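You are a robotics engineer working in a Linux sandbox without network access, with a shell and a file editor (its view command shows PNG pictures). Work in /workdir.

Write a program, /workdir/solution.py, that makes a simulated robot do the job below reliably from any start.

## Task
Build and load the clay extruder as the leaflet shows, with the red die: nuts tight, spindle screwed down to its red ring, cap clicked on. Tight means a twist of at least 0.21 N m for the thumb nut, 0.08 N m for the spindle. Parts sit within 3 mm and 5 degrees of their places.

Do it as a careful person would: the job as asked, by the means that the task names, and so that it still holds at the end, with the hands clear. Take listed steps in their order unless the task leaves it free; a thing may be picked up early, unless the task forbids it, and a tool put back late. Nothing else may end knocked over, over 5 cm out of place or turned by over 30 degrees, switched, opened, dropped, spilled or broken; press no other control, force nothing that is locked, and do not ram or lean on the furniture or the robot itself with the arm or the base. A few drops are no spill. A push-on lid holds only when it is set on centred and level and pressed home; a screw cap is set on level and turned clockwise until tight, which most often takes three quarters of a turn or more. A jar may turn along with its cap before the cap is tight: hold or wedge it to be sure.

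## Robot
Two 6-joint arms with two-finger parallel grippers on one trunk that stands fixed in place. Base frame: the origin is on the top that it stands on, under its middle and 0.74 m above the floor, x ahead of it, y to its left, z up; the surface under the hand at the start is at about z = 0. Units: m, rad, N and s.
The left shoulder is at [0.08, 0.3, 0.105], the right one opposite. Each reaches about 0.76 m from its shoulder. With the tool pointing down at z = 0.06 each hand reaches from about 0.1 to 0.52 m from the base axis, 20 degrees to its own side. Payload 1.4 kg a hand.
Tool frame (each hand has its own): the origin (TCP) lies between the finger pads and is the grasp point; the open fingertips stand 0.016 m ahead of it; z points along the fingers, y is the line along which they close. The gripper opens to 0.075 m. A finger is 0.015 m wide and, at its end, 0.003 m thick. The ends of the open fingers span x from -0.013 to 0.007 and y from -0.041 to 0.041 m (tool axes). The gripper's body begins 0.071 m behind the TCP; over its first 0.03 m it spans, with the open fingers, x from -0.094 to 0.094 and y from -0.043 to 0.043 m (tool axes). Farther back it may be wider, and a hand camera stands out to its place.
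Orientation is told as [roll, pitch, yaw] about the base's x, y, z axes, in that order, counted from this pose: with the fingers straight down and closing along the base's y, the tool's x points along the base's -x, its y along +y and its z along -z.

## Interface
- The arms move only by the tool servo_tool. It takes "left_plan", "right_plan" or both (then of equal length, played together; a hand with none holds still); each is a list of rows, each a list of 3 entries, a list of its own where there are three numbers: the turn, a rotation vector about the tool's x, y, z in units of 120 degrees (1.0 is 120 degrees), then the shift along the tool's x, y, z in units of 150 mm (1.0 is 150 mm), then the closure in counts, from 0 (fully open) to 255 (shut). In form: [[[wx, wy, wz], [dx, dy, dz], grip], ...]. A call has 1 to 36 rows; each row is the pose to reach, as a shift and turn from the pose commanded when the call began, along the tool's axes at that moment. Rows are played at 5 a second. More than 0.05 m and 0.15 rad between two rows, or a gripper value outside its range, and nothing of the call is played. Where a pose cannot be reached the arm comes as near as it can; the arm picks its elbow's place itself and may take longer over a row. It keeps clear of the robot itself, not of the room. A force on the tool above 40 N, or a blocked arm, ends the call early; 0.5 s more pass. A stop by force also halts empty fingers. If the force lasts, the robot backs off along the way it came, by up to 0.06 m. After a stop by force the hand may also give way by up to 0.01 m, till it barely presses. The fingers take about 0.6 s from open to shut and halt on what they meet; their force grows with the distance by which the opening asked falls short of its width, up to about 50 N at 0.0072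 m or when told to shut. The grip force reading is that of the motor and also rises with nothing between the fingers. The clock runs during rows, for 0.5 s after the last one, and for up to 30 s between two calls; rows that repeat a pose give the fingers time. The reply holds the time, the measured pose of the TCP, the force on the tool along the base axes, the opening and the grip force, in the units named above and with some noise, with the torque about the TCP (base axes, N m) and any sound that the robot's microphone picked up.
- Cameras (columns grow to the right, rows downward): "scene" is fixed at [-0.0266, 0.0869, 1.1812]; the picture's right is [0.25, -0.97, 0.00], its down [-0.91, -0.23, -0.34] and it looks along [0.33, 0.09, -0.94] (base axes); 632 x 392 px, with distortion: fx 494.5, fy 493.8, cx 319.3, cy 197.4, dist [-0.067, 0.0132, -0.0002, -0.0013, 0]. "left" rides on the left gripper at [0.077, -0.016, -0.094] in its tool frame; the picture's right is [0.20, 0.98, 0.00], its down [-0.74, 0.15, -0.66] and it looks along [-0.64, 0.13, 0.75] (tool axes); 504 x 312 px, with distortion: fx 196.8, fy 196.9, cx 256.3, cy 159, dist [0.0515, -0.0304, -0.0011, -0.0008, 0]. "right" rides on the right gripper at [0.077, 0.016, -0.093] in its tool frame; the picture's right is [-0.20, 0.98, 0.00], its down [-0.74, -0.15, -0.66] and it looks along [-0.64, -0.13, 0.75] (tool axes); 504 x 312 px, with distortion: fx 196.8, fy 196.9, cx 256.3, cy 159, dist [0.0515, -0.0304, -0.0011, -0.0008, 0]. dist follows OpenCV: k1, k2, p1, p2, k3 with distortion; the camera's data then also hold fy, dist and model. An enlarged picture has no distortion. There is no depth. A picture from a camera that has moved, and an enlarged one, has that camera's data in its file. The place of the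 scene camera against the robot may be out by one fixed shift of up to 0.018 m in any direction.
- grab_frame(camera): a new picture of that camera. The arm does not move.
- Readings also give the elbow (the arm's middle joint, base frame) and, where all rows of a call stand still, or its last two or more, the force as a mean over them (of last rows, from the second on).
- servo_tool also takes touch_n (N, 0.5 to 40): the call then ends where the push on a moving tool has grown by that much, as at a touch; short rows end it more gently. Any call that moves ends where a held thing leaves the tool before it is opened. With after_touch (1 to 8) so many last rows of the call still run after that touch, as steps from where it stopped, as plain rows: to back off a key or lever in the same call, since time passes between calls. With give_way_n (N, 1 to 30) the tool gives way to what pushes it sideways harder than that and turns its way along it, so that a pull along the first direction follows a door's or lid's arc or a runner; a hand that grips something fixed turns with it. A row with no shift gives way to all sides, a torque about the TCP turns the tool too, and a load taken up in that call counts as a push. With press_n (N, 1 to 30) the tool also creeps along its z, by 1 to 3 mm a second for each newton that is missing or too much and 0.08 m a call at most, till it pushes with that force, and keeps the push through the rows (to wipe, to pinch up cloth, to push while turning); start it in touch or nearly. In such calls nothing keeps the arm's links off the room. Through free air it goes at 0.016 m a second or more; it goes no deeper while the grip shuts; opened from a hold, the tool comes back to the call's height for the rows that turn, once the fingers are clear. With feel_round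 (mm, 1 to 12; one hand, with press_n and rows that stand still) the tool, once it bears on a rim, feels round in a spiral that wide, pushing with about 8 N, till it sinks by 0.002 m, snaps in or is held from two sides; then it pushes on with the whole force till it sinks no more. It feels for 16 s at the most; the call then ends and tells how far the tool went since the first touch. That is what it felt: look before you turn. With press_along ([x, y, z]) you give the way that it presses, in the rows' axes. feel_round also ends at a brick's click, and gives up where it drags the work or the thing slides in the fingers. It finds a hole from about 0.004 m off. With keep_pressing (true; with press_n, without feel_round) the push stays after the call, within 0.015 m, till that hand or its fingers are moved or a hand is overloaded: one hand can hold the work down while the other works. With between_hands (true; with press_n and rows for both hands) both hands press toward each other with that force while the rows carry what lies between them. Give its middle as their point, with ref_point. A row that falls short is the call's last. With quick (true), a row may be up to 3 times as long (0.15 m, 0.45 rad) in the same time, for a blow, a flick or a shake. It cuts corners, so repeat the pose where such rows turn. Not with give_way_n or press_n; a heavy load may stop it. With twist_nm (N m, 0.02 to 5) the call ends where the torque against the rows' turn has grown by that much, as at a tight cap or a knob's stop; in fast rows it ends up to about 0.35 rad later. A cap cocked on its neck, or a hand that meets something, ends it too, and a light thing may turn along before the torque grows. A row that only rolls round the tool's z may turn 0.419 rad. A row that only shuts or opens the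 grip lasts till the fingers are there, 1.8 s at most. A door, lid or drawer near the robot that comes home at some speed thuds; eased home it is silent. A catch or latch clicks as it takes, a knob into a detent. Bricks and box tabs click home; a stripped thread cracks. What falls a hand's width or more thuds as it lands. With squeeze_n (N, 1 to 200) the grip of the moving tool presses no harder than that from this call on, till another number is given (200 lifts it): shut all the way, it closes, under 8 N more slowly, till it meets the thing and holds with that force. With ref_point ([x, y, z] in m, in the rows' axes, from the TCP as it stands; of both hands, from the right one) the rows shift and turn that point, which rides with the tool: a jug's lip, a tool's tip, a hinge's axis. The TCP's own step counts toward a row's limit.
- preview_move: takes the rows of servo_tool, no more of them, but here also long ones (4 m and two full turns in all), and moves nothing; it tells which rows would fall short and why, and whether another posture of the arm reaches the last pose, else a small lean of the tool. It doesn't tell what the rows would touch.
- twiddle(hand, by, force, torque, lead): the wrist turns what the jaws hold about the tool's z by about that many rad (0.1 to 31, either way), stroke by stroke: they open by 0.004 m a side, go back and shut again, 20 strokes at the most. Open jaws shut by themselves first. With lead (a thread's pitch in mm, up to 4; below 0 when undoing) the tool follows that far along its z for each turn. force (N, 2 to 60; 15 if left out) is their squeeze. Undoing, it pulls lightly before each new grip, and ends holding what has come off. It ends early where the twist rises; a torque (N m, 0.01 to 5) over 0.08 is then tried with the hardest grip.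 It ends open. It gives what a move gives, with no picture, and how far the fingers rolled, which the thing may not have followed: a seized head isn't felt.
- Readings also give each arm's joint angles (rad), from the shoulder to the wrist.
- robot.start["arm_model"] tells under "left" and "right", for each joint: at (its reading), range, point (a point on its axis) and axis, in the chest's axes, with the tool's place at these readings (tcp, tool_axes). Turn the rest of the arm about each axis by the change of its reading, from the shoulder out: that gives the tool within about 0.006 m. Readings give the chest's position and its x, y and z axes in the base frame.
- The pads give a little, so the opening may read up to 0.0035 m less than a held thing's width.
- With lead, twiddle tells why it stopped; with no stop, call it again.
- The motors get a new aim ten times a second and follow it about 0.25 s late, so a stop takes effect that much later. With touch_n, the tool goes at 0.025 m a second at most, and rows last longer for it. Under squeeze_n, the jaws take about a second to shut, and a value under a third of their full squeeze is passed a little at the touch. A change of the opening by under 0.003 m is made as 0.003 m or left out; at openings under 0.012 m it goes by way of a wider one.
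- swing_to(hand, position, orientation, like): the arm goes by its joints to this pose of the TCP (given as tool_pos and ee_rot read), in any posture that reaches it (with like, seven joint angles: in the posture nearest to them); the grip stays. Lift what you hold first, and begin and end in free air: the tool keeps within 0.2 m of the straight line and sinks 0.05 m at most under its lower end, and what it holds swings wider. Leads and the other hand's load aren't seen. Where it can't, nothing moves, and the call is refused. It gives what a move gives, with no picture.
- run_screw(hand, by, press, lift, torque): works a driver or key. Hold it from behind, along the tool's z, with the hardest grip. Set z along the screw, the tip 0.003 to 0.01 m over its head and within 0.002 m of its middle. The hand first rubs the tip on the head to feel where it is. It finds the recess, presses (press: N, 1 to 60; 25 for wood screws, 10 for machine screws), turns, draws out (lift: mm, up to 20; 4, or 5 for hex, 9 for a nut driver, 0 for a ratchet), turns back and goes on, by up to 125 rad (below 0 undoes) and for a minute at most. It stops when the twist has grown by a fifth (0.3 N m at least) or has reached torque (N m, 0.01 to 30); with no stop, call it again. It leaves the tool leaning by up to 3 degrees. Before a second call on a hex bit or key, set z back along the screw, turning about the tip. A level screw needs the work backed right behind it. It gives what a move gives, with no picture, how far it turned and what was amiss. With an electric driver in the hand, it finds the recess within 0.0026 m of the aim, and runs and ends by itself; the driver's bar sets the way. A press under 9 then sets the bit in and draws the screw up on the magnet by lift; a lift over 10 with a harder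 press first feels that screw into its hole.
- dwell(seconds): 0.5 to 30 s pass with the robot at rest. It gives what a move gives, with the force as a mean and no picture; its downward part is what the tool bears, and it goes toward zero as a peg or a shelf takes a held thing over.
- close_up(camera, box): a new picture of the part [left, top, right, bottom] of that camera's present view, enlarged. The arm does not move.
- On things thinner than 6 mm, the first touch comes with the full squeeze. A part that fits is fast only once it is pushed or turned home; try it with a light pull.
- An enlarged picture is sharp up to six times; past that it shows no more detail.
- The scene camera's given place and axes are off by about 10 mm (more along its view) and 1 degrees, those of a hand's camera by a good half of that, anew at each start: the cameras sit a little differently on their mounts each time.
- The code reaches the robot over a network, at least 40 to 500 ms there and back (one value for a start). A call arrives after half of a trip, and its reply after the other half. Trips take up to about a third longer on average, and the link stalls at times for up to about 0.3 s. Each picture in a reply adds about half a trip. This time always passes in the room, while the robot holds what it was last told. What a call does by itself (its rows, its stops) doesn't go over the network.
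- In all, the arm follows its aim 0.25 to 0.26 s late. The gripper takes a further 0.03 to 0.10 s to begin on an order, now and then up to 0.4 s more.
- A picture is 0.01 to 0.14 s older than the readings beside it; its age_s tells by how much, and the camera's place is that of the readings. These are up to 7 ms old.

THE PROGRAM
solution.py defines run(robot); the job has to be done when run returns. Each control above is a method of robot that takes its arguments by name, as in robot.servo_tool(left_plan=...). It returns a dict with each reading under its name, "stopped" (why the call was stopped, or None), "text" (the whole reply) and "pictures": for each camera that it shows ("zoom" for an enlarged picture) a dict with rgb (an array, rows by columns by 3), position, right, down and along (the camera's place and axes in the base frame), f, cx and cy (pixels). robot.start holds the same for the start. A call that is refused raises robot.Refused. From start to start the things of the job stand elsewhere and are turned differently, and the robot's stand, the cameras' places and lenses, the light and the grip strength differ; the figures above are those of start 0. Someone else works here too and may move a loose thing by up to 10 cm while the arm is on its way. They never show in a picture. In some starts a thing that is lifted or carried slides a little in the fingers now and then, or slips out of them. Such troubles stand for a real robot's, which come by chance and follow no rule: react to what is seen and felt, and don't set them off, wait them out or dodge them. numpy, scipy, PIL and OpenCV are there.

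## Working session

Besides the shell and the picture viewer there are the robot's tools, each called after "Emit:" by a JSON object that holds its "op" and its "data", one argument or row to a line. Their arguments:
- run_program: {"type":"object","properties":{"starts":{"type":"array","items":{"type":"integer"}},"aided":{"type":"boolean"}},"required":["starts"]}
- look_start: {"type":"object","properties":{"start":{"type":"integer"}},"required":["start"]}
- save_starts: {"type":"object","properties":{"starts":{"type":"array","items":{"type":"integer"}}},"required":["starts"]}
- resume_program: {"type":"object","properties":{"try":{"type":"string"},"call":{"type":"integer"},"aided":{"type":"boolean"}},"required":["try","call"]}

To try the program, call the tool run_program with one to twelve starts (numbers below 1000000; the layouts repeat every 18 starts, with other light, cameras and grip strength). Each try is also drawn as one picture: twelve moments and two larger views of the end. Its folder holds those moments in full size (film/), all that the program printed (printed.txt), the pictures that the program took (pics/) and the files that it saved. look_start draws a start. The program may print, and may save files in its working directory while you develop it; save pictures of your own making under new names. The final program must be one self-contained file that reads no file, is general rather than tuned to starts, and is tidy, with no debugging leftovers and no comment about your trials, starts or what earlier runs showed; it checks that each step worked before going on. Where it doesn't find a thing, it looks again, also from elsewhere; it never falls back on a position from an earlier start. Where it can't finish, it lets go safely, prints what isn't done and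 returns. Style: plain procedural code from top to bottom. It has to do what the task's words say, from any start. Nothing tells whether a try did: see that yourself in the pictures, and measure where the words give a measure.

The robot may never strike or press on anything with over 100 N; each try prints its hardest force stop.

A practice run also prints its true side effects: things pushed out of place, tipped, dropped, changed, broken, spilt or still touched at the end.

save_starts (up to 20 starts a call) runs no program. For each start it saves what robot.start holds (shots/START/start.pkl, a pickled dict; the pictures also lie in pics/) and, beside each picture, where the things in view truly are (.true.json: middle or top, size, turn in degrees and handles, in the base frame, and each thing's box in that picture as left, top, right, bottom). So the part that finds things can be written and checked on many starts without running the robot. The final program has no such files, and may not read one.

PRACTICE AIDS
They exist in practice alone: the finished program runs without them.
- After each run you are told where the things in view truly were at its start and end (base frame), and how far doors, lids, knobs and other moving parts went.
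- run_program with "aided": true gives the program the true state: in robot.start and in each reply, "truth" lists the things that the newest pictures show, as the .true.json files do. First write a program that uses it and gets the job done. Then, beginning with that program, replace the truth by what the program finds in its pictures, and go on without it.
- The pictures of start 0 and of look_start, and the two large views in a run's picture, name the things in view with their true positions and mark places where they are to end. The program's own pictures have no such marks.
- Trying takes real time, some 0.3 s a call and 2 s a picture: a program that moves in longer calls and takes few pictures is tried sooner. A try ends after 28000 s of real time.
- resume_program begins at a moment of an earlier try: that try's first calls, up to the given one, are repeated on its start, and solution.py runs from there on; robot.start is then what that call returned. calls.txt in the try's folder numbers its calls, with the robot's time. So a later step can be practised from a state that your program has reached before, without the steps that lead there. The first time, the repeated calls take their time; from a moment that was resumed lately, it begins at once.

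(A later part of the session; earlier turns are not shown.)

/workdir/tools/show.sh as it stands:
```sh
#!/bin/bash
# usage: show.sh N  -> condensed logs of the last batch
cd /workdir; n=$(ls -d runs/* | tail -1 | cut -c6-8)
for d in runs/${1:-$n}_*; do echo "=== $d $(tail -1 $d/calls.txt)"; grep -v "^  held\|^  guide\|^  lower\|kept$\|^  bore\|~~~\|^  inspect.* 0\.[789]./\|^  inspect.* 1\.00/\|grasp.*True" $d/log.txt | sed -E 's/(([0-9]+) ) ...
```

```bash
cd /workdir && tools/show.sh 047 220 | head -330
```

```text
=== runs/047_start10 898 2257.5 s servo_tool
# calibrate 21.1 # seat_die 147.2 # seat_barrel 213.5 # load_slug 267.0 # load_slug 322.5 # seat_piston 384.3 # seat_crosshead 452.9 # fasten_nut 508.3 
115 115 116.. 115 116.. 115 6! 4! 2! 1! 72! 80~ 73! 108~   inspect nut [ 1.2  0.1 -1.2  0.7  1.3  0. ] 0.98/106 []
# fasten_nut 980.6 
115 116.. 115 116 116 115 116.. 115 116 115 50! 4! 114 7! 93~ 101!   inspect nut [ 0.8 -0.1 -0.7  1.1  1.2 -0. ] 0.97/106 []
# fasten_spindle 1417.8 
  laid [  49.4 -101.3   20.5]
120.. 119 90! 120 14! 119 120 120 2! 109! 120 120 120   guide crosshead [ 0.9  1.3 -1.8] 0.83/78
  ring 4.0 []
# seat_handle 2061.8 
  laid [ 185.5 -666.1   23.5]
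# square_handle 2165.2 # click_cap 2183.6 
  not seen cap FORGOTTEN
  grasp 2191 cap False lean 32 [ 283.9 -510.5    0. ] at -1 gap 37.1
  HEARD snap 2247.5
# stand_back 2252.7 
The extruder is built and loaded.
=== runs/047_start11 939 1932.5 s servo_tool
# calibrate 14.9 # seat_die 112.7 
  laid [169.  590.1  26.4]
# seat_barrel 196.6 # load_slug 238.2 # load_slug 283.9 # seat_piston 330.3 # seat_crosshead 378.0 # fasten_nut 426.0 
116.. 115 116.. 118~ 1! 1! 0! 3! 75~ 1! 80~   inspect nut [ 1.3 -0.2 -1.2 -0.   0.6  0. ] 0.96/104 []
# fasten_nut 858.5 
116 116 115 116 116 115 116 115 116 115 116 116 115 116 115 115 115 116 116 118~ 92~ 89!   inspect nut [ 0.3 -0.4 -0.8  0.7  1.5 -0. ] 0.99/108 []
# fasten_spindle 1238.8 
  laid [193.8  35.3  20.4]
  STOP stopped in row 7 (left hand): the held thing left the tool; the comman 1307.5
  at travel < bring < start_thread < screw_in < fasten_spindle t 1308.3
Setback: the arm was stopped on its way (stopped in row 7 (left hand): the held thing left the tool; the commanded pose is now the measured one).
116.. 115 116 116 96! 116 95! 111!   guide crosshead [ 1.1 -0.4 -0.6] 0.66/81
  ring 3.8 []
# seat_handle 1781.4 
  laid [241.4 -45.7  24. ]
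# square_handle 1861.9 # click_cap 1879.5 
  HEARD snap 1924.5
# stand_back 1928.8 
The extruder is built and loaded.
=== runs/047_start12 1849 3341.6 s servo_tool
# calibrate 20.0 # seat_die 127.5 
  laid [136.9 -39.5  26.4]
# seat_barrel 222.3 # load_slug 265.4 
  not seen slug FORGOTTEN
  grasp 271 slug False lean 12 [370.9  38.2   0. ] at -0 gap 58.1
# load_slug 329.9 # seat_piston 411.2 # seat_crosshead 465.3 # fasten_nut 517.3 
119 120 120 120 110! 119 120.. 119 2! 120 70! 52! 103~ 58! 59!   inspect nut [-0.4  0.7 -0.7 -0.6  0.9  0. ] 0.99/109 []
# fasten_nut 954.4 
115 115 115 116 116 115 115 115 116 116 115 116.. 115 116 35! 99~ 76~ 72~ 3!   inspect nut [ 0.   0.9 -0.8 -0.6  0.5  0. ] 0.95/105 []
# fasten_spindle 1410.3 
107! 116 116 103! 116.. 107! 116 107! 116 116 114! 116 103! 116 116 99! 100! 110! 116 117 116 116 3! 116 116 6! 116 116 9! 65!   guide crosshead [ 1.5 -0.9 -0.5] 0.83/115
  ring 3.8 []
# seat_handle 2016.8 
  laid [ 60.  100.   23.5]
  not seen handle FORGOTTEN
  not seen handle FORGOTTEN
  not seen handle FORGOTTEN
  not seen handle FORGOTTEN
  not seen handle FORGOTTEN
  not seen handle FORGOTTEN
  not seen handle FORGOTTEN
  at take < insert < seat_handle t 2231.6
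Setback: the handle could not be taken.
  not seen handle FORGOTTEN
  not seen handle FORGOTTEN
  not seen handle FORGOTTEN
  not seen handle FORGOTTEN
  not seen handle FORGOTTEN
  not seen handle FORGOTTEN
  not seen handle FORGOTTEN
  not seen handle FORGOTTEN
  at take < insert < seat_handle t 2458.9
Setback: the handle could not be taken.
  not seen handle FORGOTTEN
  not seen handle FORGOTTEN
  not seen handle FORGOTTEN
  not seen handle FORGOTTEN
  not seen handle FORGOTTEN
  not seen handle FORGOTTEN
  not seen handle FORGOTTEN
  not seen handle FORGOTTEN
  at take < insert < seat_handle t 2676.3
Setback: the handle could not be taken.
  not seen handle FORGOTTEN
  not seen handle FORGOTTEN
  not seen handle FORGOTTEN
  not seen handle FORGOTTEN
  not seen handle FORGOTTEN
  not seen handle FORGOTTEN
  not seen handle FORGOTTEN
  not seen handle FORGOTTEN
  at take < insert < seat_handle t 2894.0
Setback: the handle could not be taken.
  not seen handle FORGOTTEN
  not seen handle FORGOTTEN
  not seen handle FORGOTTEN
  not seen handle FORGOTTEN
  not seen handle FORGOTTEN
  not seen handle FORGOTTEN
  not seen handle FORGOTTEN
  not seen handle FORGOTTEN
  at take < insert < seat_handle t 3113.3
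Setback: the handle could not be taken.
  not seen handle FORGOTTEN
  not seen handle FORGOTTEN
  not seen handle FORGOTTEN
  not seen handle FORGOTTEN
  not seen handle FORGOTTEN
  not seen handle FORGOTTEN
  not seen handle FORGOTTEN
  not seen handle FORGOTTEN
  at take < insert < seat_handle t 3331.6
Setback: the handle could not be taken.
# stand_back 3331.6 
Not done: the handle, the turn of the handle, the cap.
=== runs/047_start13 1260 2082.1 s servo_tool
# calibrate 57.3 # seat_die 177.6 # seat_barrel 251.7 # load_slug 303.6 # load_slug 360.7 # seat_piston 405.8 # seat_crosshead 472.9 # fasten_nut 519.5 
  at lower < lower < start_thread < screw_in < fasten_nut t 898.8
Setback: the nut does not go in.
  STOP stopped in row 10 (left hand): the force on the tool passed its limit  903.9
Setback: the arm was stopped on its way (stopped in row 10 (left hand): the force on the tool passed its limit at 45 N (the readings are from after the stop); the commanded pose is now the measured one).
  STOP stopped in row 8 (left hand): the held thing left the tool; the comman 910.2
Setback: the arm was stopped on its way (stopped in row 8 (left hand): the held thing left the tool; the commanded pose is now the measured one).
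  at lower < lower < start_thread < screw_in < fasten_nut t 1295.6
Setback: the nut does not go in.
  laid [257.1 -45.3  23.8]
  at lower < lower < start_thread < screw_in < fasten_nut t 1682.3
Setback: the nut does not go in.
  laid [201.9 549.1  20.8]
  at lower < lower < start_thread < screw_in < fasten_nut t 2062.0
Setback: the nut does not go in.
# stand_back 2062.0 
  laid [ 66.8 750.4  20.4]
Not done: the first nut, the second nut, the spindle, the handle, the turn of the handle, the cap.
=== runs/047_start14 1145 2615.4 s servo_tool
# calibrate 47.5 # seat_die 148.4 # seat_barrel 279.7 # load_slug 327.2 # load_slug 375.5 # seat_piston 423.4 # seat_crosshead 478.0 # fasten_nut 535.2 
  at lower < lower < start_thread < screw_in < fasten_nut t 860.0
Setback: the nut does not go in.
  laid [355.7 474.3  20.4]
120 120 120 119 120.. 119 120 119 40! 50~ 12! 13! 38~ 40~ 13! 46~ 44~ 13! 13! 14!   inspect nut [ 0.2 -0.5 -0.5 -1.   0.5 -0. ] 0.96/105 []
# fasten_nut 1389.9 
120 120 119 120 120 119 120 120 119 119 120 120 119 120.. 119 63! 20! 57~ 53~ 56~ 23! 57~ 58~   inspect nut [ 0.1 -0.2 -0.5  0.4  1.  -0. ] 1.00/107 []
# fasten_spindle 1865.3 
  laid [ 92.7 101.3  20.5]
111! 5! 116 116 116 115 116 116 116 115 116.. 110! 116 116 116 112! 98! 116 77!   guide crosshead [ 1.3 -0.7 -0.6] 0.82/106
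  ring 3.8 []
# seat_handle 2443.2 
  laid [ 20.  740.   23.5]
# square_handle 2538.2 
  inspect handle [0.6 0.7 0.  0.3 2.4 1.5] 0.65/101 []
# click_cap 2557.9 
  HEARD snap 2606.3
# stand_back 2611.2 
The extruder is built and loaded.
=== runs/047_start15 1791 3431.5 s servo_tool
# calibrate 19.7 # seat_die 124.4 
  laid [  62.6 -139.1   26.4]
# seat_barrel 214.8 # load_slug 259.4 # load_slug 308.6 # seat_piston 356.0 # seat_crosshead 403.7 # fasten_nut 441.1 
  at lower < lower < start_thread < screw_in < fasten_nut t 781.5
Setback: the nut does not go in.
  laid [ 362.1 -470.7   19. ]
  at lower < lower < start_thread < screw_in < fasten_nut t 1146.5
Setback: the nut does not go in.
  laid [ 383.7 -491.3   19.9]
  at lower < lower < start_thread < screw_in < fasten_nut t 1519.2
Setback: the nut does not go in.
  laid [ 405.6 -512.2   25.6]
113.. 44! 33! 2! 1! 1! 1!   inspect nut [ 0.7  2.2 -1.3 -0.7  0.5  0. ] 0.94/103 []
# fasten_nut 2229.2 
120.. 119 119 119 120 119 120 120 120 119 120 119 119 119 120 107~ 23! 57~ 24! 25! 24! 56~ 58~   inspect nut [ 0.8  0.3 -0.5 -0.2  1.4  0. ] 1.00/107 []
# fasten_spindle 2659.4 
  laid [  74.3 -101.9   20.5]
120 5! 119 119 3! 119 120 120 5! 120 120 120 6! 119 119 119 120 109! 120 120 119 120.. 114! 120..   guide crosshead [ 1.1  0.9 -0.8] 0.69/58
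  ring 4.0 []
# seat_handle 3258.4 
  laid [ 74.7 120.2  23.4]
# square_handle 3357.9 # click_cap 3379.3 
  HEARD snap 3421.9
# stand_back 3427.1 
The extruder is built and loaded.
=== runs/047_start16 1761 3443.0 s servo_tool
# calibrate 19.5 # seat_die 115.6 # seat_barrel 175.9 # load_slug 212.4 # load_slug 249.6 # seat_piston 290.8 
  STOP stopped in row 6 (right hand): the held thing left the tool; the comma 310.0
  at measure_held < grasp < take < insert < seat_piston t 310.8
Setback: the piston is no longer between the fingers.
# seat_crosshead 369.6 # fasten_nut 412.3 
  at lower < lower < start_thread < screw_in < fasten_nut t 733.8
Setback: the nut does not go in.
  laid [ 398.8 -120.5   19.4]
  at lower < lower < start_thread < screw_in < fasten_nut t 1076.4
Setback: the nut does not go in.
  laid [426.6 -95.9  22.4]
  at lower < lower < start_thread < screw_in < fasten_nut t 1412.4
Setback: the nut does not go in.
  laid [ 365.9 -117.1   21.5]
  STOP stopped in row 9 (right hand): the held thing left the tool; the comma 1461.8
  at travel < bring < start_thread < screw_in < fasten_nut t 1462.7
Setback: the arm was stopped on its way (stopped in row 9 (right hand): the held thing left the tool; the commanded pose is now the measured one).
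  at lower < lower < start_thread < screw_in < fasten_nut t 1792.6
Setback: the nut does not go in.
  laid [ 271.5 -649.6   18.1]
128.. 44! 2! 3! 5! 5! 6!   inspect nut [ 0.3  0.2  0.1 -1.   0.1 -0. ] 0.97/107 []
# fasten_nut 2259.9 
128.. 127 128 128 127 128 127 127 126~ 128 128 80~ 127 83~ 88~   inspect nut [0.4 0.3 0.4 0.8 0.7 0. ] 0.99/109 []
# fasten_spindle 2733.4 
120.. 1! 120.. 116! 120..   guide crosshead [-0.7 -0.1 -0.1] 0.70/37
  ring 4.3 []
# seat_handle 3277.0 
  laid [159.2 -79.1  24. ]
# square_handle 3364.7 
  inspect handle [ 0.1  0.   1.2 -0.   1.7 -0.7] 0.67/112 []
# click_cap 3382.6 
  HEARD snap 3434.5
# stand_back 3439.1 
The extruder is built and loaded.
=== runs/047_start17 856 1240.5 s servo_tool
# calibrate 44.8 # seat_die 140.5 # seat_barrel 204.5 # load_slug 253.8 # load_slug 304.6 # seat_piston 362.6 # seat_crosshead 420.2 # fasten_nut 468.8 
  at lower < lower < start_thread < screw_in < fasten_nut t 812.5
Setback: the nut does not go in.
  STOP stopped in row 5 (left hand): the force on the tool passed its limit a 816.4
Setback: the arm was stopped on its way (stopped in row 5 (left hand): the force on the tool passed its limit at 40 N (the readings are from after the stop); the commanded pose is now the measured one).
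  STOP stopped in row 7 (left hand): the force on the tool passed its limit a 821.2
Setback: the arm was stopped on its way (stopped in row 7 (left hand): the force on the tool passed its limit at 48 N (the readings are from after the stop); the commanded pose is now the measured one).
  STOP stopped in row 6 (left hand): the force on the tool passed its limit a 825.9
Setback: the arm was stopped on its way (stopped in row 6 (left hand): the force on the tool passed its limit at 54 N (the readings are from after the stop); the commanded pose is now the measured one).
  STOP stopped in row 8 (left hand): the held thing left the tool; the comman 831.7
Setback: the arm was stopped on its way (stopped in row 8 (left hand): the held thing left the tool; the commanded pose is now the measured one).
  laid [323.7 149.2  20.9]
  at lower < lower < start_thread < screw_in < fasten_nut t 1221.7
Setback: the nut does not go in.
# stand_back 1221.7 
  laid [ 59.  741.5  21.2]
Not done: the first nut, the second nut, the spindle, the handle, the turn of the handle, the cap.
=== runs/047_start2 1883 3658.8 s servo_tool
# calibrate 49.4 # seat_die 159.2 # seat_barrel 234.5 # load_slug 271.1 # load_slug 318.0 # seat_piston 370.2 # seat_crosshead 425.0 # fasten_nut 471.0 
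  at lower < lower < start_thread < screw_in < fasten_nut t 795.3
Setback: the nut does not go in.
  laid [208.1 550.1  19.1]
  at lower < lower < start_thread < screw_in < fasten_nut t 1154.8
Setback: the nut does not go in.
  laid [189.5 530.8  20.2]
  at lower < lower < start_thread < screw_in < fasten_nut t 1540.9
Setback: the nut does not go in.
  laid [188.4 528.9  20.3]
116.. 115 47~ 1! 1! 1! 21~ 1!   inspect nut [-0.   0.4 -0.3 -1.1  0.4 -0. ] 0.99/107 []
# fasten_nut 2258.4 
116.. 115 116.. 114 23! 25! 77! 116 116 107~ 2! 110~   inspect nut [ 0.4 -0.3 -0.1  1.2  0.6  0. ] 0.99/104 []
# fasten_spindle 2754.3 
112.. 72! 111 112 112 111 112 112 111 111~ 63!   guide crosshead [ 1.1 -0.4  0.1] 0.85/110
  ring 3.8 []
# seat_handle 3376.1 
  laid [ 80.  520.   23.5]
# square_handle 3530.8 
  inspect handle [ 0.3 -0.2  0.9  0.6  2.   1.4] 0.59/96 []
  at square_handle t 3549.7
Setback: the handle is not in line with the crosshead.
  inspect handle [ 0.4 -0.8  1.2  0.6  2.   1.2] 0.60/101 []
  at square_handle t 3567.0
Setback: the handle is not in line with the crosshead.
  inspect handle [ 0.4 -0.2  0.9  0.6  2.   1.3] 0.59/97 []
  at square_handle t 3584.2
Setback: the handle is not in line with the crosshead.
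  inspect handle [ 0.6 -0.2  2.1  0.4 -2.2  0.7] 0.61/100 []
# click_cap 3601.5 
  HEARD snap 3649.7
# stand_back 3654.6 
The extruder is built and loaded.
=== runs/047_start3 1009 2533.8 s servo_tool
# calibrate 21.2 # seat_die 152.9 # seat_barrel 232.1 # load_slug 292.4 
  STOP stopped in row 5 (right hand): the held thing left the tool; the comma 326.7
  at travel < bring < insert < load_slug t 327.7
Setback: the arm was stopped on its way (stopped in row 5 (right hand): the held thing left the tool; the commanded pose is now the measured one).
# load_slug 389.2 # seat_piston 448.2 # seat_crosshead 498.7 
  not seen spindle FORGOTTEN
# fasten_nut 561.8 
116.. 115 116.. 117 116.. 117 116 68! 80! 81! 71~   inspect nut [ 0.1 -0.1 -0.4  0.5  0.6  0. ] 0.99/110 []
# fasten_nut 989.9 
  STOP stopped in row 5 (right hand): the held thing left the tool; the comma 1016.0
  at travel < bring < start_thread < screw_in < fasten_nut t 1017.0
Setback: the arm was stopped on its way (stopped in row 5 (right hand): the held thing left the tool; the commanded pose is now the measured one).
120.. 119 120.. 17! 108~ 29! 30! 111~ 115~   inspect nut [ 0.7  0.1 -0.1  0.8  0.1  0. ] 0.98/108 []
# fasten_spindle 1467.2 
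  laid [ 105.6 -553.4   20.5]
  STOP stopped in row 6 (right hand): the held thing left the tool; the comma 1546.1
  at travel < bring < start_thread < screw_in < fasten_spindle t 1547.2
Setback: the arm was stopped on its way (stopped in row 6 (right hand): the held thing left the tool; the commanded pose is now the measured one).
116.. 95! 116.. 104! 116 99! 116 114! 101! 10! 116.. 92! 103! 116 116 105! 116 116   guide crosshead [ 0.1  0.1 -0.2] 0.82/36
  ring 3.3 []
# seat_handle 2155.8 
  grasp 2163 handle False lean 36 [ 289.7 -316.4   -0.3] at 52 gap 44.5
  grasp 2195 handle False lean 36 [ 290.3 -316.7   -0.7] at -52 gap 43.9
  grasp 2227 handle False lean 42 [ 289.1 -316.8   -1. ] at 53 gap 43.5
  grasp 2251 handle False lean 36 [ 289.5 -327.3   -0.8] at -53 gap 44.2
  grasp 2279 handle False lean 36 [ 290.3 -316.1   -1.1] at 52 gap 44.5
  not seen handle FORGOTTEN
  laid [  91.6 -618.8   22.7]
# square_handle 2412.8 
  inspect handle [ 0.4  0.9  1.  -0.3  0.6 -0.8] 0.59/97 []
  at square_handle t 2433.6
Setback: the handle is not in line with the crosshead.
  inspect handle [ 0.3  0.5  1.1 -0.6 -0.6 -1.2] 0.64/105 []
# click_cap 2452.6 
  not seen block FORGOTTEN
  HEARD snap 2523.9
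# stand_back 2529.2 
The extruder is built and loaded.
=== runs/047_start5 1713 3064.3 s servo_tool
# calibrate 20.6 # seat_die 139.1 # seat_barrel 191.3 # load_slug 236.1 # load_slug 289.1 
  not seen slug FORGOTTEN
  grasp 294 slug False lean 12 [451.  -70.8   0. ] at -0 gap 59.2
  not seen slug FORGOTTEN
  grasp 329 slug False lean 24 [521.5 -36.1   0. ] at -0 gap 59.2
  not seen slug FORGOTTEN
  grasp 345 slug False lean 24 [521.2 -36.1   0. ] at -0 gap 57.1
  not seen slug FORGOTTEN
  grasp 382 slug False lean 24 [521.3 -36.6   0. ] at -0 gap 57.1
  not seen slug FORGOTTEN
  grasp 418 slug False lean 24 [521.1 -36.1   0. ] at -0 gap 57.1
  not seen slug FORGOTTEN
  grasp 454 slug False lean 24 [521.9 -36.8   0. ] at -0 gap 57.1
  not seen slug FORGOTTEN
  grasp 490 slug False lean 24 [522.  -37.2   0. ] at -0 gap 57.1
  not seen slug FORGOTTEN
  grasp 526 slug False lean 24 [521.  -35.6   0. ] at -0 gap 57.1
  at take < insert < load_slug t 533.9
Setback: the slug could not be taken.
  not seen slug FORGOTTEN
  grasp 562 slug False lean 24 [521.4 -36.6   0. ] at -0 gap 59.2
  not seen slug FORGOTTEN
  grasp 597 slug False lean 24 [522.5 -37.1   0. ] at -0 gap 59.2
  not seen slug FORGOTTEN
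  grasp 634 slug False lean 24 [522.2 -37.4   0. ] at -0 gap 59.2
```

```bash
cd /workdir && tools/show.sh 047 220 | tail -n +331 | uniq -f3 -c | cut -c1-200 | head -120; for n in 13 17 15 16 2 14 10 11; do echo "--- $n"; grep -A12 -m1 "fasten_nut" runs/047_start$n/log.txt | cut -c1-520; done
```

```text
      1   not seen slug FORGOTTEN
      1   grasp 669 slug False lean 24 [521.3 -36.4   0. ] at -0 gap 59.2
      1   not seen slug FORGOTTEN
      1   grasp 704 slug False lean 24 [522.1 -37.1   0. ] at -0 gap 59.2
      1 # seat_piston 788.5 # seat_crosshead 852.2 # fasten_nut 903.3 
      1 116 115 116 115 116 116 115 115 115 116.. 115 116 115 116 115 63! 117~ 118~   inspect nut [ 2.4  0.2 -2.5  0.1  1.3 -0. ] 0.90/98 []
      1 # fasten_nut 1302.5 
      1 120 119 119 120 119 120 119.. 120 119 119 120 119 120 119 91! 81~ 79~ 79~ 4!   inspect nut [ 1.5 -0.6 -1.3 -0.8  0.5 -0. ] 0.95/104 []
      1 # fasten_spindle 1710.1 
      1   laid [  67.5 -107.    20.5]
      1 107! 116 115 116 116 111! 116.. 114! 116 113! 116 5! 116.. 105! 116 116 7! 116 59! 116 57! 116 116 57! 62!   guide crosshead [ 1.5 -0.6 -1.7] 0.74/107
      1   ring 4.0 []
      1 # seat_handle 2329.4 
      1   laid [ 342.4 -519.3   24.4]
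      1 # square_handle 2434.6 # click_cap 2457.3 
      1   grasp 2464 cap False lean 32 [ 498.4 -402.8    0. ] at -1 gap 37.1
      1   grasp 2477 cap False lean 32 [ 497.2 -404.8    0. ] at -1 gap 37.1
      1   grasp 2490 cap False lean 32 [ 498.  -404.1    0. ] at -1 gap 37.1
      1   grasp 2503 cap False lean 32 [ 497.4 -404.8    0. ] at -1 gap 37.1
      1   grasp 2515 cap False lean 32 [ 497.7 -404.6    0. ] at -1 gap 37.1
      1   grasp 2528 cap False lean 32 [ 497.5 -405.2    0. ] at -1 gap 37.4
      1   grasp 2541 cap False lean 32 [ 497.5 -405.4    0. ] at -1 gap 37.7
      1   grasp 2553 cap False lean 32 [ 498.1 -404.1    0. ] at -1 gap 39.4
      1   at take < insert < click_cap t 2561.2
      1 Setback: the cap could not be taken.
      1   grasp 2566 cap False lean 32 [ 497.6 -404.7    0. ] at -1 gap 39.4
      1   grasp 2578 cap False lean 32 [ 497.7 -404.4    0. ] at -1 gap 39.4
      1   grasp 2590 cap False lean 32 [ 497.6 -404.6    0. ] at -1 gap 37.4
      1   grasp 2603 cap False lean 32 [ 497.7 -404.5    0. ] at -1 gap 37.1
      1   grasp 2616 cap False lean 32 [ 497.6 -404.6    0. ] at -1 gap 37.4
      1   grasp 2628 cap False lean 32 [ 497.8 -404.9    0. ] at -1 gap 39.4
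      1   grasp 2641 cap False lean 32 [ 497.3 -405.5    0. ] at -1 gap 39.4
      1   grasp 2653 cap False lean 32 [ 497.8 -405.4    0. ] at -1 gap 39.4
      1   at take < insert < click_cap t 2660.8
      1 Setback: the cap could not be taken.
      1   grasp 2665 cap False lean 32 [ 497.7 -405.2    0. ] at -1 gap 37.1
      1   grasp 2678 cap False lean 32 [ 497.3 -404.8   -0. ] at -1 gap 37.1
      1   grasp 2691 cap False lean 32 [ 497.9 -404.5    0. ] at -1 gap 37.7
      1   grasp 2703 cap False lean 32 [ 497.3 -405.8    0. ] at -1 gap 39.4
      1   grasp 2715 cap False lean 32 [ 497.8 -404.8    0. ] at -1 gap 37.4
      1   grasp 2727 cap False lean 32 [ 497.4 -404.7    0. ] at -1 gap 37.1
      1   grasp 2740 cap False lean 32 [ 497.4 -404.6   -0. ] at -1 gap 37.1
      1   grasp 2753 cap False lean 32 [ 497.4 -405.7    0. ] at -1 gap 37.7
      1   at take < insert < click_cap t 2760.9
      1 Setback: the cap could not be taken.
      1   grasp 2765 cap False lean 32 [ 497.4 -405.8    0. ] at -1 gap 37.7
      1   grasp 2778 cap False lean 32 [ 497.9 -404.8    0. ] at -1 gap 37.4
      1   grasp 2790 cap False lean 32 [ 497.2 -404.4    0. ] at -1 gap 39.4
      1   grasp 2802 cap False lean 32 [ 497.5 -405.2   -0. ] at -1 gap 37.1
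      1   grasp 2815 cap False lean 32 [ 497.9 -403.9    0. ] at -1 gap 37.1
      1   grasp 2828 cap False lean 32 [ 497.9 -404.3    0. ] at -1 gap 36.7
      1   grasp 2840 cap False lean 32 [ 497.6 -405.2    0. ] at -1 gap 36.7
      1   grasp 2853 cap False lean 32 [ 497.6 -404.6    0. ] at -1 gap 36.7
      1   at take < insert < click_cap t 2861.4
      1 Setback: the cap could not be taken.
      1   grasp 2866 cap False lean 32 [ 497.7 -404.9    0. ] at -1 gap 37.4
      1   grasp 2878 cap False lean 32 [ 498.  -404.4   -0. ] at -1 gap 37.7
      1   grasp 2890 cap False lean 32 [ 497.7 -405.1    0. ] at -1 gap 39.4
      1   grasp 2903 cap False lean 32 [ 497.6 -405.3   -0. ] at -1 gap 39.4
      1   grasp 2915 cap False lean 32 [ 497.3 -405.6    0. ] at -1 gap 37.7
      1   grasp 2927 cap False lean 32 [ 498.1 -404.3    0. ] at -1 gap 37.1
      1   grasp 2939 cap False lean 32 [ 497.4 -405.     0. ] at -1 gap 37.1
      1   grasp 2952 cap False lean 32 [ 497.7 -404.8    0. ] at -1 gap 37.1
      1   at take < insert < click_cap t 2960.7
      1 Setback: the cap could not be taken.
      1   grasp 2965 cap False lean 32 [ 497.6 -404.6    0. ] at -1 gap 37.7
      1   grasp 2977 cap False lean 32 [ 497.5 -405.2    0. ] at -1 gap 39.4
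      1   grasp 2989 cap False lean 32 [ 497.7 -404.4    0. ] at -1 gap 39.4
      1   grasp 3001 cap False lean 32 [ 497.6 -404.8    0. ] at -1 gap 39.4
      1   grasp 3014 cap False lean 32 [ 497.4 -404.4    0. ] at -1 gap 37.1
      1   grasp 3026 cap False lean 32 [ 497.7 -404.7    0. ] at -1 gap 37.7
      1   grasp 3039 cap False lean 32 [ 497.6 -405.5    0. ] at -1 gap 37.1
      1   grasp 3051 cap False lean 32 [ 497.4 -405.7    0. ] at -1 gap 37.1
      1   at take < insert < click_cap t 3059.6
      1 Setback: the cap could not be taken.
      1 # stand_back 3059.6 
      1 Not done: the cap.
      1 === runs/047_start9 916 2210.5 s servo_tool
      1 # calibrate 19.8 # seat_die 120.2 
      1   laid [ 131.9 -104.8   26.4]
      1 # seat_barrel 200.7 # load_slug 248.3 # load_slug 303.7 # seat_piston 352.5 # seat_crosshead 409.2 # fasten_nut 456.1 
      1 128 127 128 128 127 128 127 128 128 127 128 128 127 128 128 128 29! 43! 1! 76~ 2! 77~ 96~ 102~   inspect nut [-0.6  1.1 -0.5  0.5  1.2  0. ] 0.98/109 []
      1 # fasten_nut 972.9 
      1 128.. 127 128 128 62! 62! 62! 115~ 20! 100~ 121~   inspect nut [-0.3  0.8 -0.5  1.2  0.8  0. ] 0.99/109 []
      1 # fasten_spindle 1425.4 
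      1   laid [111.7 -78.5  20.2]
      1 120 4! 120 118! 120 121 120 117! 121 120 110! 121 1! 120.. 116! 73! 120   guide crosshead [ 0.7  0.3 -0.7] 0.79/61
      1   ring 3.8 []
      1 # seat_handle 2054.1 
      1   laid [110.4  69.   23.5]
      1 # square_handle 2146.2 # click_cap 2164.7 
      1   HEARD snap 2201.3
      1 # stand_back 2206.1 
      1 The extruder is built and loaded.
--- 13
# fasten_nut 519.5
  not seen cap kept
  held 544 nut gap 29.0 fit 0.97/141 [-1.4 -0.3 10.8] lean 30.5 side 0.3 
  grasp 526 nut True lean 30 [182.5  62.7   0.1] at -0 gap 29.0
  held 552 nut gap 29.0 fit 0.87/128 [-1.3 -0.3 10.7] lean 30.5 side 0.3 
  held 554 nut gap 29.0 fit 0.88/127 [-1.3 -0.3 10.8] lean 30.5 side 0.3 
  guide crosshead [ 1.7  3.7 -3.5] 0.80/212
  lower nut n=19 sight [-3.4  1.3  2.7] [-0.6 -1.8 10.1] >5 [-1.3 -2.   2.9] >-2 [-1.6 -1.8  2.4] >-4 [-1.6 -1.7  2.3] >11 [-0.7 -2.7 10.1] >5 [-1.4 -2.5  2.8] >-2 [-1.5 -2.6  2.4] >-4 [-1.  -2.1  2.4] >11 [-0.8 -1.3  9.5] >5 [-1.3 -2.   3. ] >-2 [-1.4 -2.1  2.5] >-4 [-1.4 -2.   2.4] >11 [-0.9 -1.7  9.5] >5 [-1.3 -1.9  3. ] >-2 [-1.5 -2.   2.5] >-4 [-1.6 -2.1  2.5] >11 [-1.3 -2.4  3.5] >5 [-1.5 -2.2  3.2] >-2 [-1.6 -2.1  2.8] >-4 [-2.1 -3.   2.7  0.4 -0.7 -0.6] [ 0.2 -0.7  3. ]
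  at lower < lower < start_thread < screw_in < fasten_nut t 898.8
Setback: the nut does not go in.
  STOP stopped in row 10 (left hand): the force on the tool passed its limit  903.9
Setback: the arm was stopped on its way (stopped in row 10 (left hand): the force on the tool passed its limit at 45 N (the readings are from after the stop); the commanded pose is now the measured one).
  STOP stopped in row 8 (left hand): the held thing left the tool; the comman 910.2
--- 17
# fasten_nut 468.8
  held 490 nut gap 28.6 fit 0.98/142 [ 1.6  0.5 10.5] lean 30.7 side 0.3 
  grasp 475 nut True lean 30 [442.9  12.3  -2.5] at -0 gap 28.6
  held 495 nut gap 28.6 fit 0.97/140 [ 1.5  0.5 10.6] lean 30.7 side 0.4 
  held 497 nut gap 28.6 fit 0.97/138 [ 1.6  0.5 10.5] lean 30.7 side 0.4 
  guide crosshead [ 3.4  2.6 -5. ] 0.85/203
  lower nut n=19 sight [-0.9  1.8  3.5] [-2.3 -1.1 10. ] >5 [-2.7 -1.4  3.8] >-2 [-1.8  0.4  3.5] >-4 [-2.   0.6  3.4] >11 [-1.6 -0.6  4.3] >5 [-1.7 -0.5  3.8] >-2 [-2.  -0.1  3.6] >-4 [-1.9  0.1  3.4] >11 [-1.4  0.   4.4] >5 [-1.6  0.1  4. ] >-2 [-2.1  0.8  3.7] >-4 [-2.1  0.5  3.6] >11 [-1.4 -0.3  4.7] >5 [-1.6 -0.4  4.3] >-2 [-1.9 -0.1  3.7] >-4 [-1.7 -0.5  3.3] >11 [-1.7 -0.5  4.6] >5 [-1.9  0.5  4.1] >-2 [-2.1  0.6  3.7] >-4 [-2.  -0.5  3.5  1.2 -1.5  0.3] [-0.9  0.2  3.6]
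  at lower < lower < start_thread < screw_in < fasten_nut t 812.5
Setback: the nut does not go in.
  STOP stopped in row 5 (left hand): the force on the tool passed its limit a 816.4
Setback: the arm was stopped on its way (stopped in row 5 (left hand): the force on the tool passed its limit at 40 N (the readings are from after the stop); the commanded pose is now the measured one).
  STOP stopped in row 7 (left hand): the force on the tool passed its limit a 821.2
Setback: the arm was stopped on its way (stopped in row 7 (left hand): the force on the tool passed its limit at 48 N (the readings are from after the stop); the commanded pose is now the measured one).
--- 15
# fasten_nut 441.1
  held 464 nut gap 27.3 fit 0.98/110 [-1.5 -0.3 10.1] lean 30.6 side 0.2 
  grasp 447 nut True lean 30 [ 515.1 -230.8   -3. ] at -0 gap 27.3
  held 468 nut gap 27.3 fit 0.94/124 [-1.6 -0.2 10.2] lean 30.5 side 0.3 
  held 470 nut gap 27.3 fit 0.93/112 [-1.6 -0.3 10.3] lean 30.5 side 0.4 
  guide crosshead [ 4.9  1.8 -6.6] 0.83/192
  lower nut n=19 sight [-5.5  2.2 12.6] [-2.5 -0.3 10.3] >5 [-3.1 -0.3  4.8] >-2 [-3.3 -0.3  4.4] >-4 [-3.4 -0.   3.9] >11 [-2.4 -0.6  8.5] >5 [-3.  -0.6  4.7] >-2 [-3.4 -0.7  4.6] >-4 [-3.3 -0.5  4.5] >11 [-3.1  1.  11. ] >5 [-3.8  1.3  4.7] >-2 [-3.9  1.1  4.2] >-4 [-4.1  1.   4. ] >11 [-2.4 -0.4 10.1] >5 [-3.2 -0.1  4.7] >-2 [-3.4  0.1  4.2] >-4 [-3.5  0.2  3.9] >11 [-2.8  0.4  8.1] >5 [-3.2  0.3  4.6] >-2 [-3.5 -0.   4.5] >-4 [-3.5 -4.8 12.6  0.5 -1.1 -0.1] [-2.2 -1.3  3.5]
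  at lower < lower < start_thread < screw_in < fasten_nut t 781.5
Setback: the nut does not go in.
  laid [ 362.1 -470.7   19. ]
  not seen spindle kept
  held 829 nut gap 27.3 fit 0.99/122 [ 0.2 -0.3 10.3] lean 30.9 side 0.1 
  grasp 801 nut True lean 30 [ 366.2 -474.8   -1.3] at -0 gap 27.3
--- 16
# fasten_nut 412.3
  not seen cap kept
  held 439 nut gap 29.1 fit 0.90/119 [-2.8 -0.2 11.7] lean 29.5 side -0.6 
  grasp 419 nut True lean 30 [ 482.9 -410.3   -0.6] at -0 gap 29.1
  held 443 nut gap 27.0 fit 0.92/140 [ 2.7 -0.   8. ] lean 26.7 side -0.7 
  held 444 nut gap 27.0 fit 0.87/114 [ 2.6 -0.   8.1] lean 26.5 side -0.6 
  guide crosshead [ 5.4  0.7 -7.7] 0.83/207
  lower nut n=19 sight [-1.5  2.  15. ] [-2.4 -0.1 15.3] >5 [-2.7 -0.  15.2] >3 [-2.7  0.2 15. ] >11 [-1.8 -0.1 15.4] >5 [-2.1 -0.1 14.9] >3 [-2.  -0.3 14.9] >11 [-1.2  0.6 15.4] >5 [-1.7  0.8 15.1] >3 [-1.6  1.  15. ] >11 [-0.8  0.8 15.2] >5 [-1.1  1.  15. ] >3 [-1.1  1.  14.9] >11 [-0.7  1.3 15.6] >5 [-1.2  1.3 15.3] >3 [-1.1  1.4 15.2] >11 [-0.4  0.2 15.6] >5 [-0.6  0.2 15. ] >3 [-0.7  0.2 15. ] >11 [ 2.5  2.9 15.5] >5 [-2.4 -0.6 15.   0.7 -2.5  0.3] [-0.4 -0.6  4.8]
  at lower < lower < start_thread < screw_in < fasten_nut t 733.8
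Setback: the nut does not go in.
  laid [ 398.8 -120.5   19.4]
  held 777 nut gap 26.8 fit 0.88/124 [ 2.9  0.  11.4] lean 31.5 side -0.3 
  grasp 750 nut True lean 30 [ 399.3 -121.2    0.4] at -0 gap 26.8
--- 2
# fasten_nut 471.0
  held 498 nut gap 27.7 fit 0.91/115 [-1.   0.1 10.1] lean 30.2 side -0.4 
  grasp 478 nut True lean 30 [410.1 -51.9  -1.7] at -0 gap 27.7
  held 504 nut gap 27.7 fit 0.91/125 [-0.9  0.1  9.9] lean 30.3 side -0.3 
  held 506 nut gap 27.7 fit 0.90/122 [-0.9  0.1  9.9] lean 30.4 side -0.2 
  guide crosshead [ 1.8  4.4 -3.8] 0.70/141
  lower nut n=19 sight [-3.1  1.   2.7] [-0.9 -1.6  9.2] >5 [-1.7 -2.2  3.1] >-2 [-1.8 -2.1  2.8] >-4 [-1.7 -2.3  2.6] >11 [-1.3 -2.3 10.3] >5 [-1.7 -2.5  3.2] >-2 [-1.7 -2.7  2.6] >-4 [-1.7 -2.7  2.5] >11 [-1.3 -1.6  8.8] >5 [-1.7 -2.1  3.1] >-2 [-1.9 -1.9  2.8] >-4 [-1.8 -1.7  2.8] >11 [-1.  -2.1  9.5] >5 [-1.5 -2.6  3.1] >-2 [-1.6 -2.6  2.7] >-4 [-1.8 -2.2  2.5] >11 [-1.6 -1.6 10.5] >5 [-1.9 -2.4  2.9] >-2 [-1.9 -2.2  2.6] >-4 [-1.7 -2.8  2.7  0.5 -0.6 -0.6] [ 1.  -0.3  2.8]
  at lower < lower < start_thread < screw_in < fasten_nut t 795.3
Setback: the nut does not go in.
  laid [208.1 550.1  19.1]
  not seen yellow die kept
  held 838 nut gap 27.4 fit 0.92/127 [ 1.   0.1 10. ] lean 30.4 side -0.1 
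  grasp 814 nut True lean 30 [208.1 555.1  -1.6] at -0 gap 27.4
--- 14
# fasten_nut 535.2
  not seen spindle kept
  held 565 nut gap 29.0 fit 0.85/140 [-0.3 -0.  11. ] lean 30.6 side 0.4 
  grasp 544 nut True lean 30 [390.  -20.   -0.2] at -0 gap 29.0
  held 572 nut gap 29.0 fit 0.87/144 [-0.3  0.  11. ] lean 30.7 side 0.3 
  held 574 nut gap 29.0 fit 0.87/141 [-0.4  0.  11.1] lean 30.5 side 0.2 
  guide crosshead [ 1.7  3.3 -3.3] 0.93/279
  lower nut n=19 sight [-3.   0.8  1.7] [ 0.  -0.8 11.2] >5 [-0.1 -0.9 10.6] >3 [-0.1 -0.7 10.5] >11 [-0.7 -1.4 10.8] >5 [-0.9 -1.5 10.5] >3 [-0.8 -1.2 10.4] >11 [ 0.4  0.8 11. ] >5 [ 0.1  1.  10.7] >3 [ 0.1  1.  10.6] >11 [ 0.7  0.  10.8] >5 [ 0.7 -0.3 10.6] >3 [ 0.8  0.1 10.3] >11 [-1.4 -0.3 10.7] >5 [-1.8  0.  10.5] >3 [-1.8  0.2 10.2] >11 [-0.3 -2.6 10.6] >5 [-0.9 -3.1  3.8] >-2 [-1.2 -2.9  2. ] >-4 [-1.2 -2.9  1.9] >11 [-1.4 -2.8  1.7  0.5 -1.   0. ] [2.  1.1 4.7]
  at lower < lower < start_thread < screw_in < fasten_nut t 860.0
Setback: the nut does not go in.
  laid [355.7 474.3  20.4]
  not seen yellow die kept
  held 904 nut gap 28.8 fit 0.88/151 [ 2.9  0.  12.4] lean 31.2 side -0.1 
--- 10
# fasten_nut 508.3
  not seen spindle kept
  held 536 nut gap 28.8 fit 0.86/127 [ 0.5 -0.  10.7] lean 30.2 side -0.3 
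  grasp 516 nut True lean 30 [ 331.3 -377.4   -0.9] at -0 gap 28.8
  held 543 nut gap 28.4 fit 0.85/144 [ 1.7 -0.2  9.7] lean 30.1 side -0.0 
  held 545 nut gap 28.4 fit 0.96/141 [ 1.6 -0.2  9.8] lean 30.1 side -0.1 
  guide crosshead [ 1.   1.3 -1.7] 0.87/221
  lower nut n=2 sight [-0.1 -0.3 -0.4] [1.4 1.2 9.6] >5 [1.3 1.2 8.4] >3 [1.2 1.3 8.3] >11 [ 0.1 -0.2 10.7] >5 [ 0.4 -0.3  3.4] >-2 [ 0.3 -0.1 -0.4 -0.   0.2  0.1] [2.3 1.9 4.3]
115 115 116 116 116 116 116 115 116 116 116 116 116 116 116 116 116 116 115 6! 4! 2! 1! 72! 80~ 73! 108~   inspect nut [ 1.2  0.1 -1.2  0.7  1.3  0. ] 0.98/106 []
# fasten_nut 980.6
  held 1010 nut gap 28.6 fit 0.81/137 [-0.1 -0.  11.4] lean 30.4 side -0.2 
  grasp 987 nut True lean 30 [ 354.2 -534.1    0.2] at -0 gap 28.6
  held 1018 nut gap 28.4 fit 0.89/128 [-0.2 -0.1 11.5] lean 30.4 side -0.0 
--- 11
# fasten_nut 426.0
  not seen nut kept
  not seen handle kept
  held 453 nut gap 28.3 fit 0.92/130 [ 1.4  0.3 11.1] lean 31.7 side 0.4 
  grasp 434 nut True lean 30 [341.7 126.5  -1.2] at -0 gap 28.3
  held 462 nut gap 28.3 fit 0.91/130 [ 1.6  0.2 11. ] lean 31.8 side 0.4 
  held 463 nut gap 28.3 fit 0.92/131 [ 1.5  0.3 11.1] lean 31.7 side 0.5 
  guide crosshead [ 1.8  1.6 -1.9] 0.88/252
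  lower nut n=2 sight [-0.4  1.2  0.9] [-0.2 -0.4 10.6] >5 [-0.4  0.5  9.3] >3 [-0.1  0.7  9.1] >11 [ 0.1 -0.6 11.2] >5 [-0.6 -0.4  3.4] >-2 [-1.3 -0.2  0.9  0.  -0.2  0.3] [ 1.8 -1.3  3.3]
116 116 116 116 116 116 116 116 115 116 116 116 116 116 116 116 116 116 116 118~ 1! 1! 0! 3! 75~ 1! 80~   inspect nut [ 1.3 -0.2 -1.2 -0.   0.6  0. ] 0.96/104 []
# fasten_nut 858.5
  not seen spindle kept
  held 879 nut gap 27.2 fit 0.97/112 [-0.8  0.3 10.2] lean 30.9 side 0.2 
```

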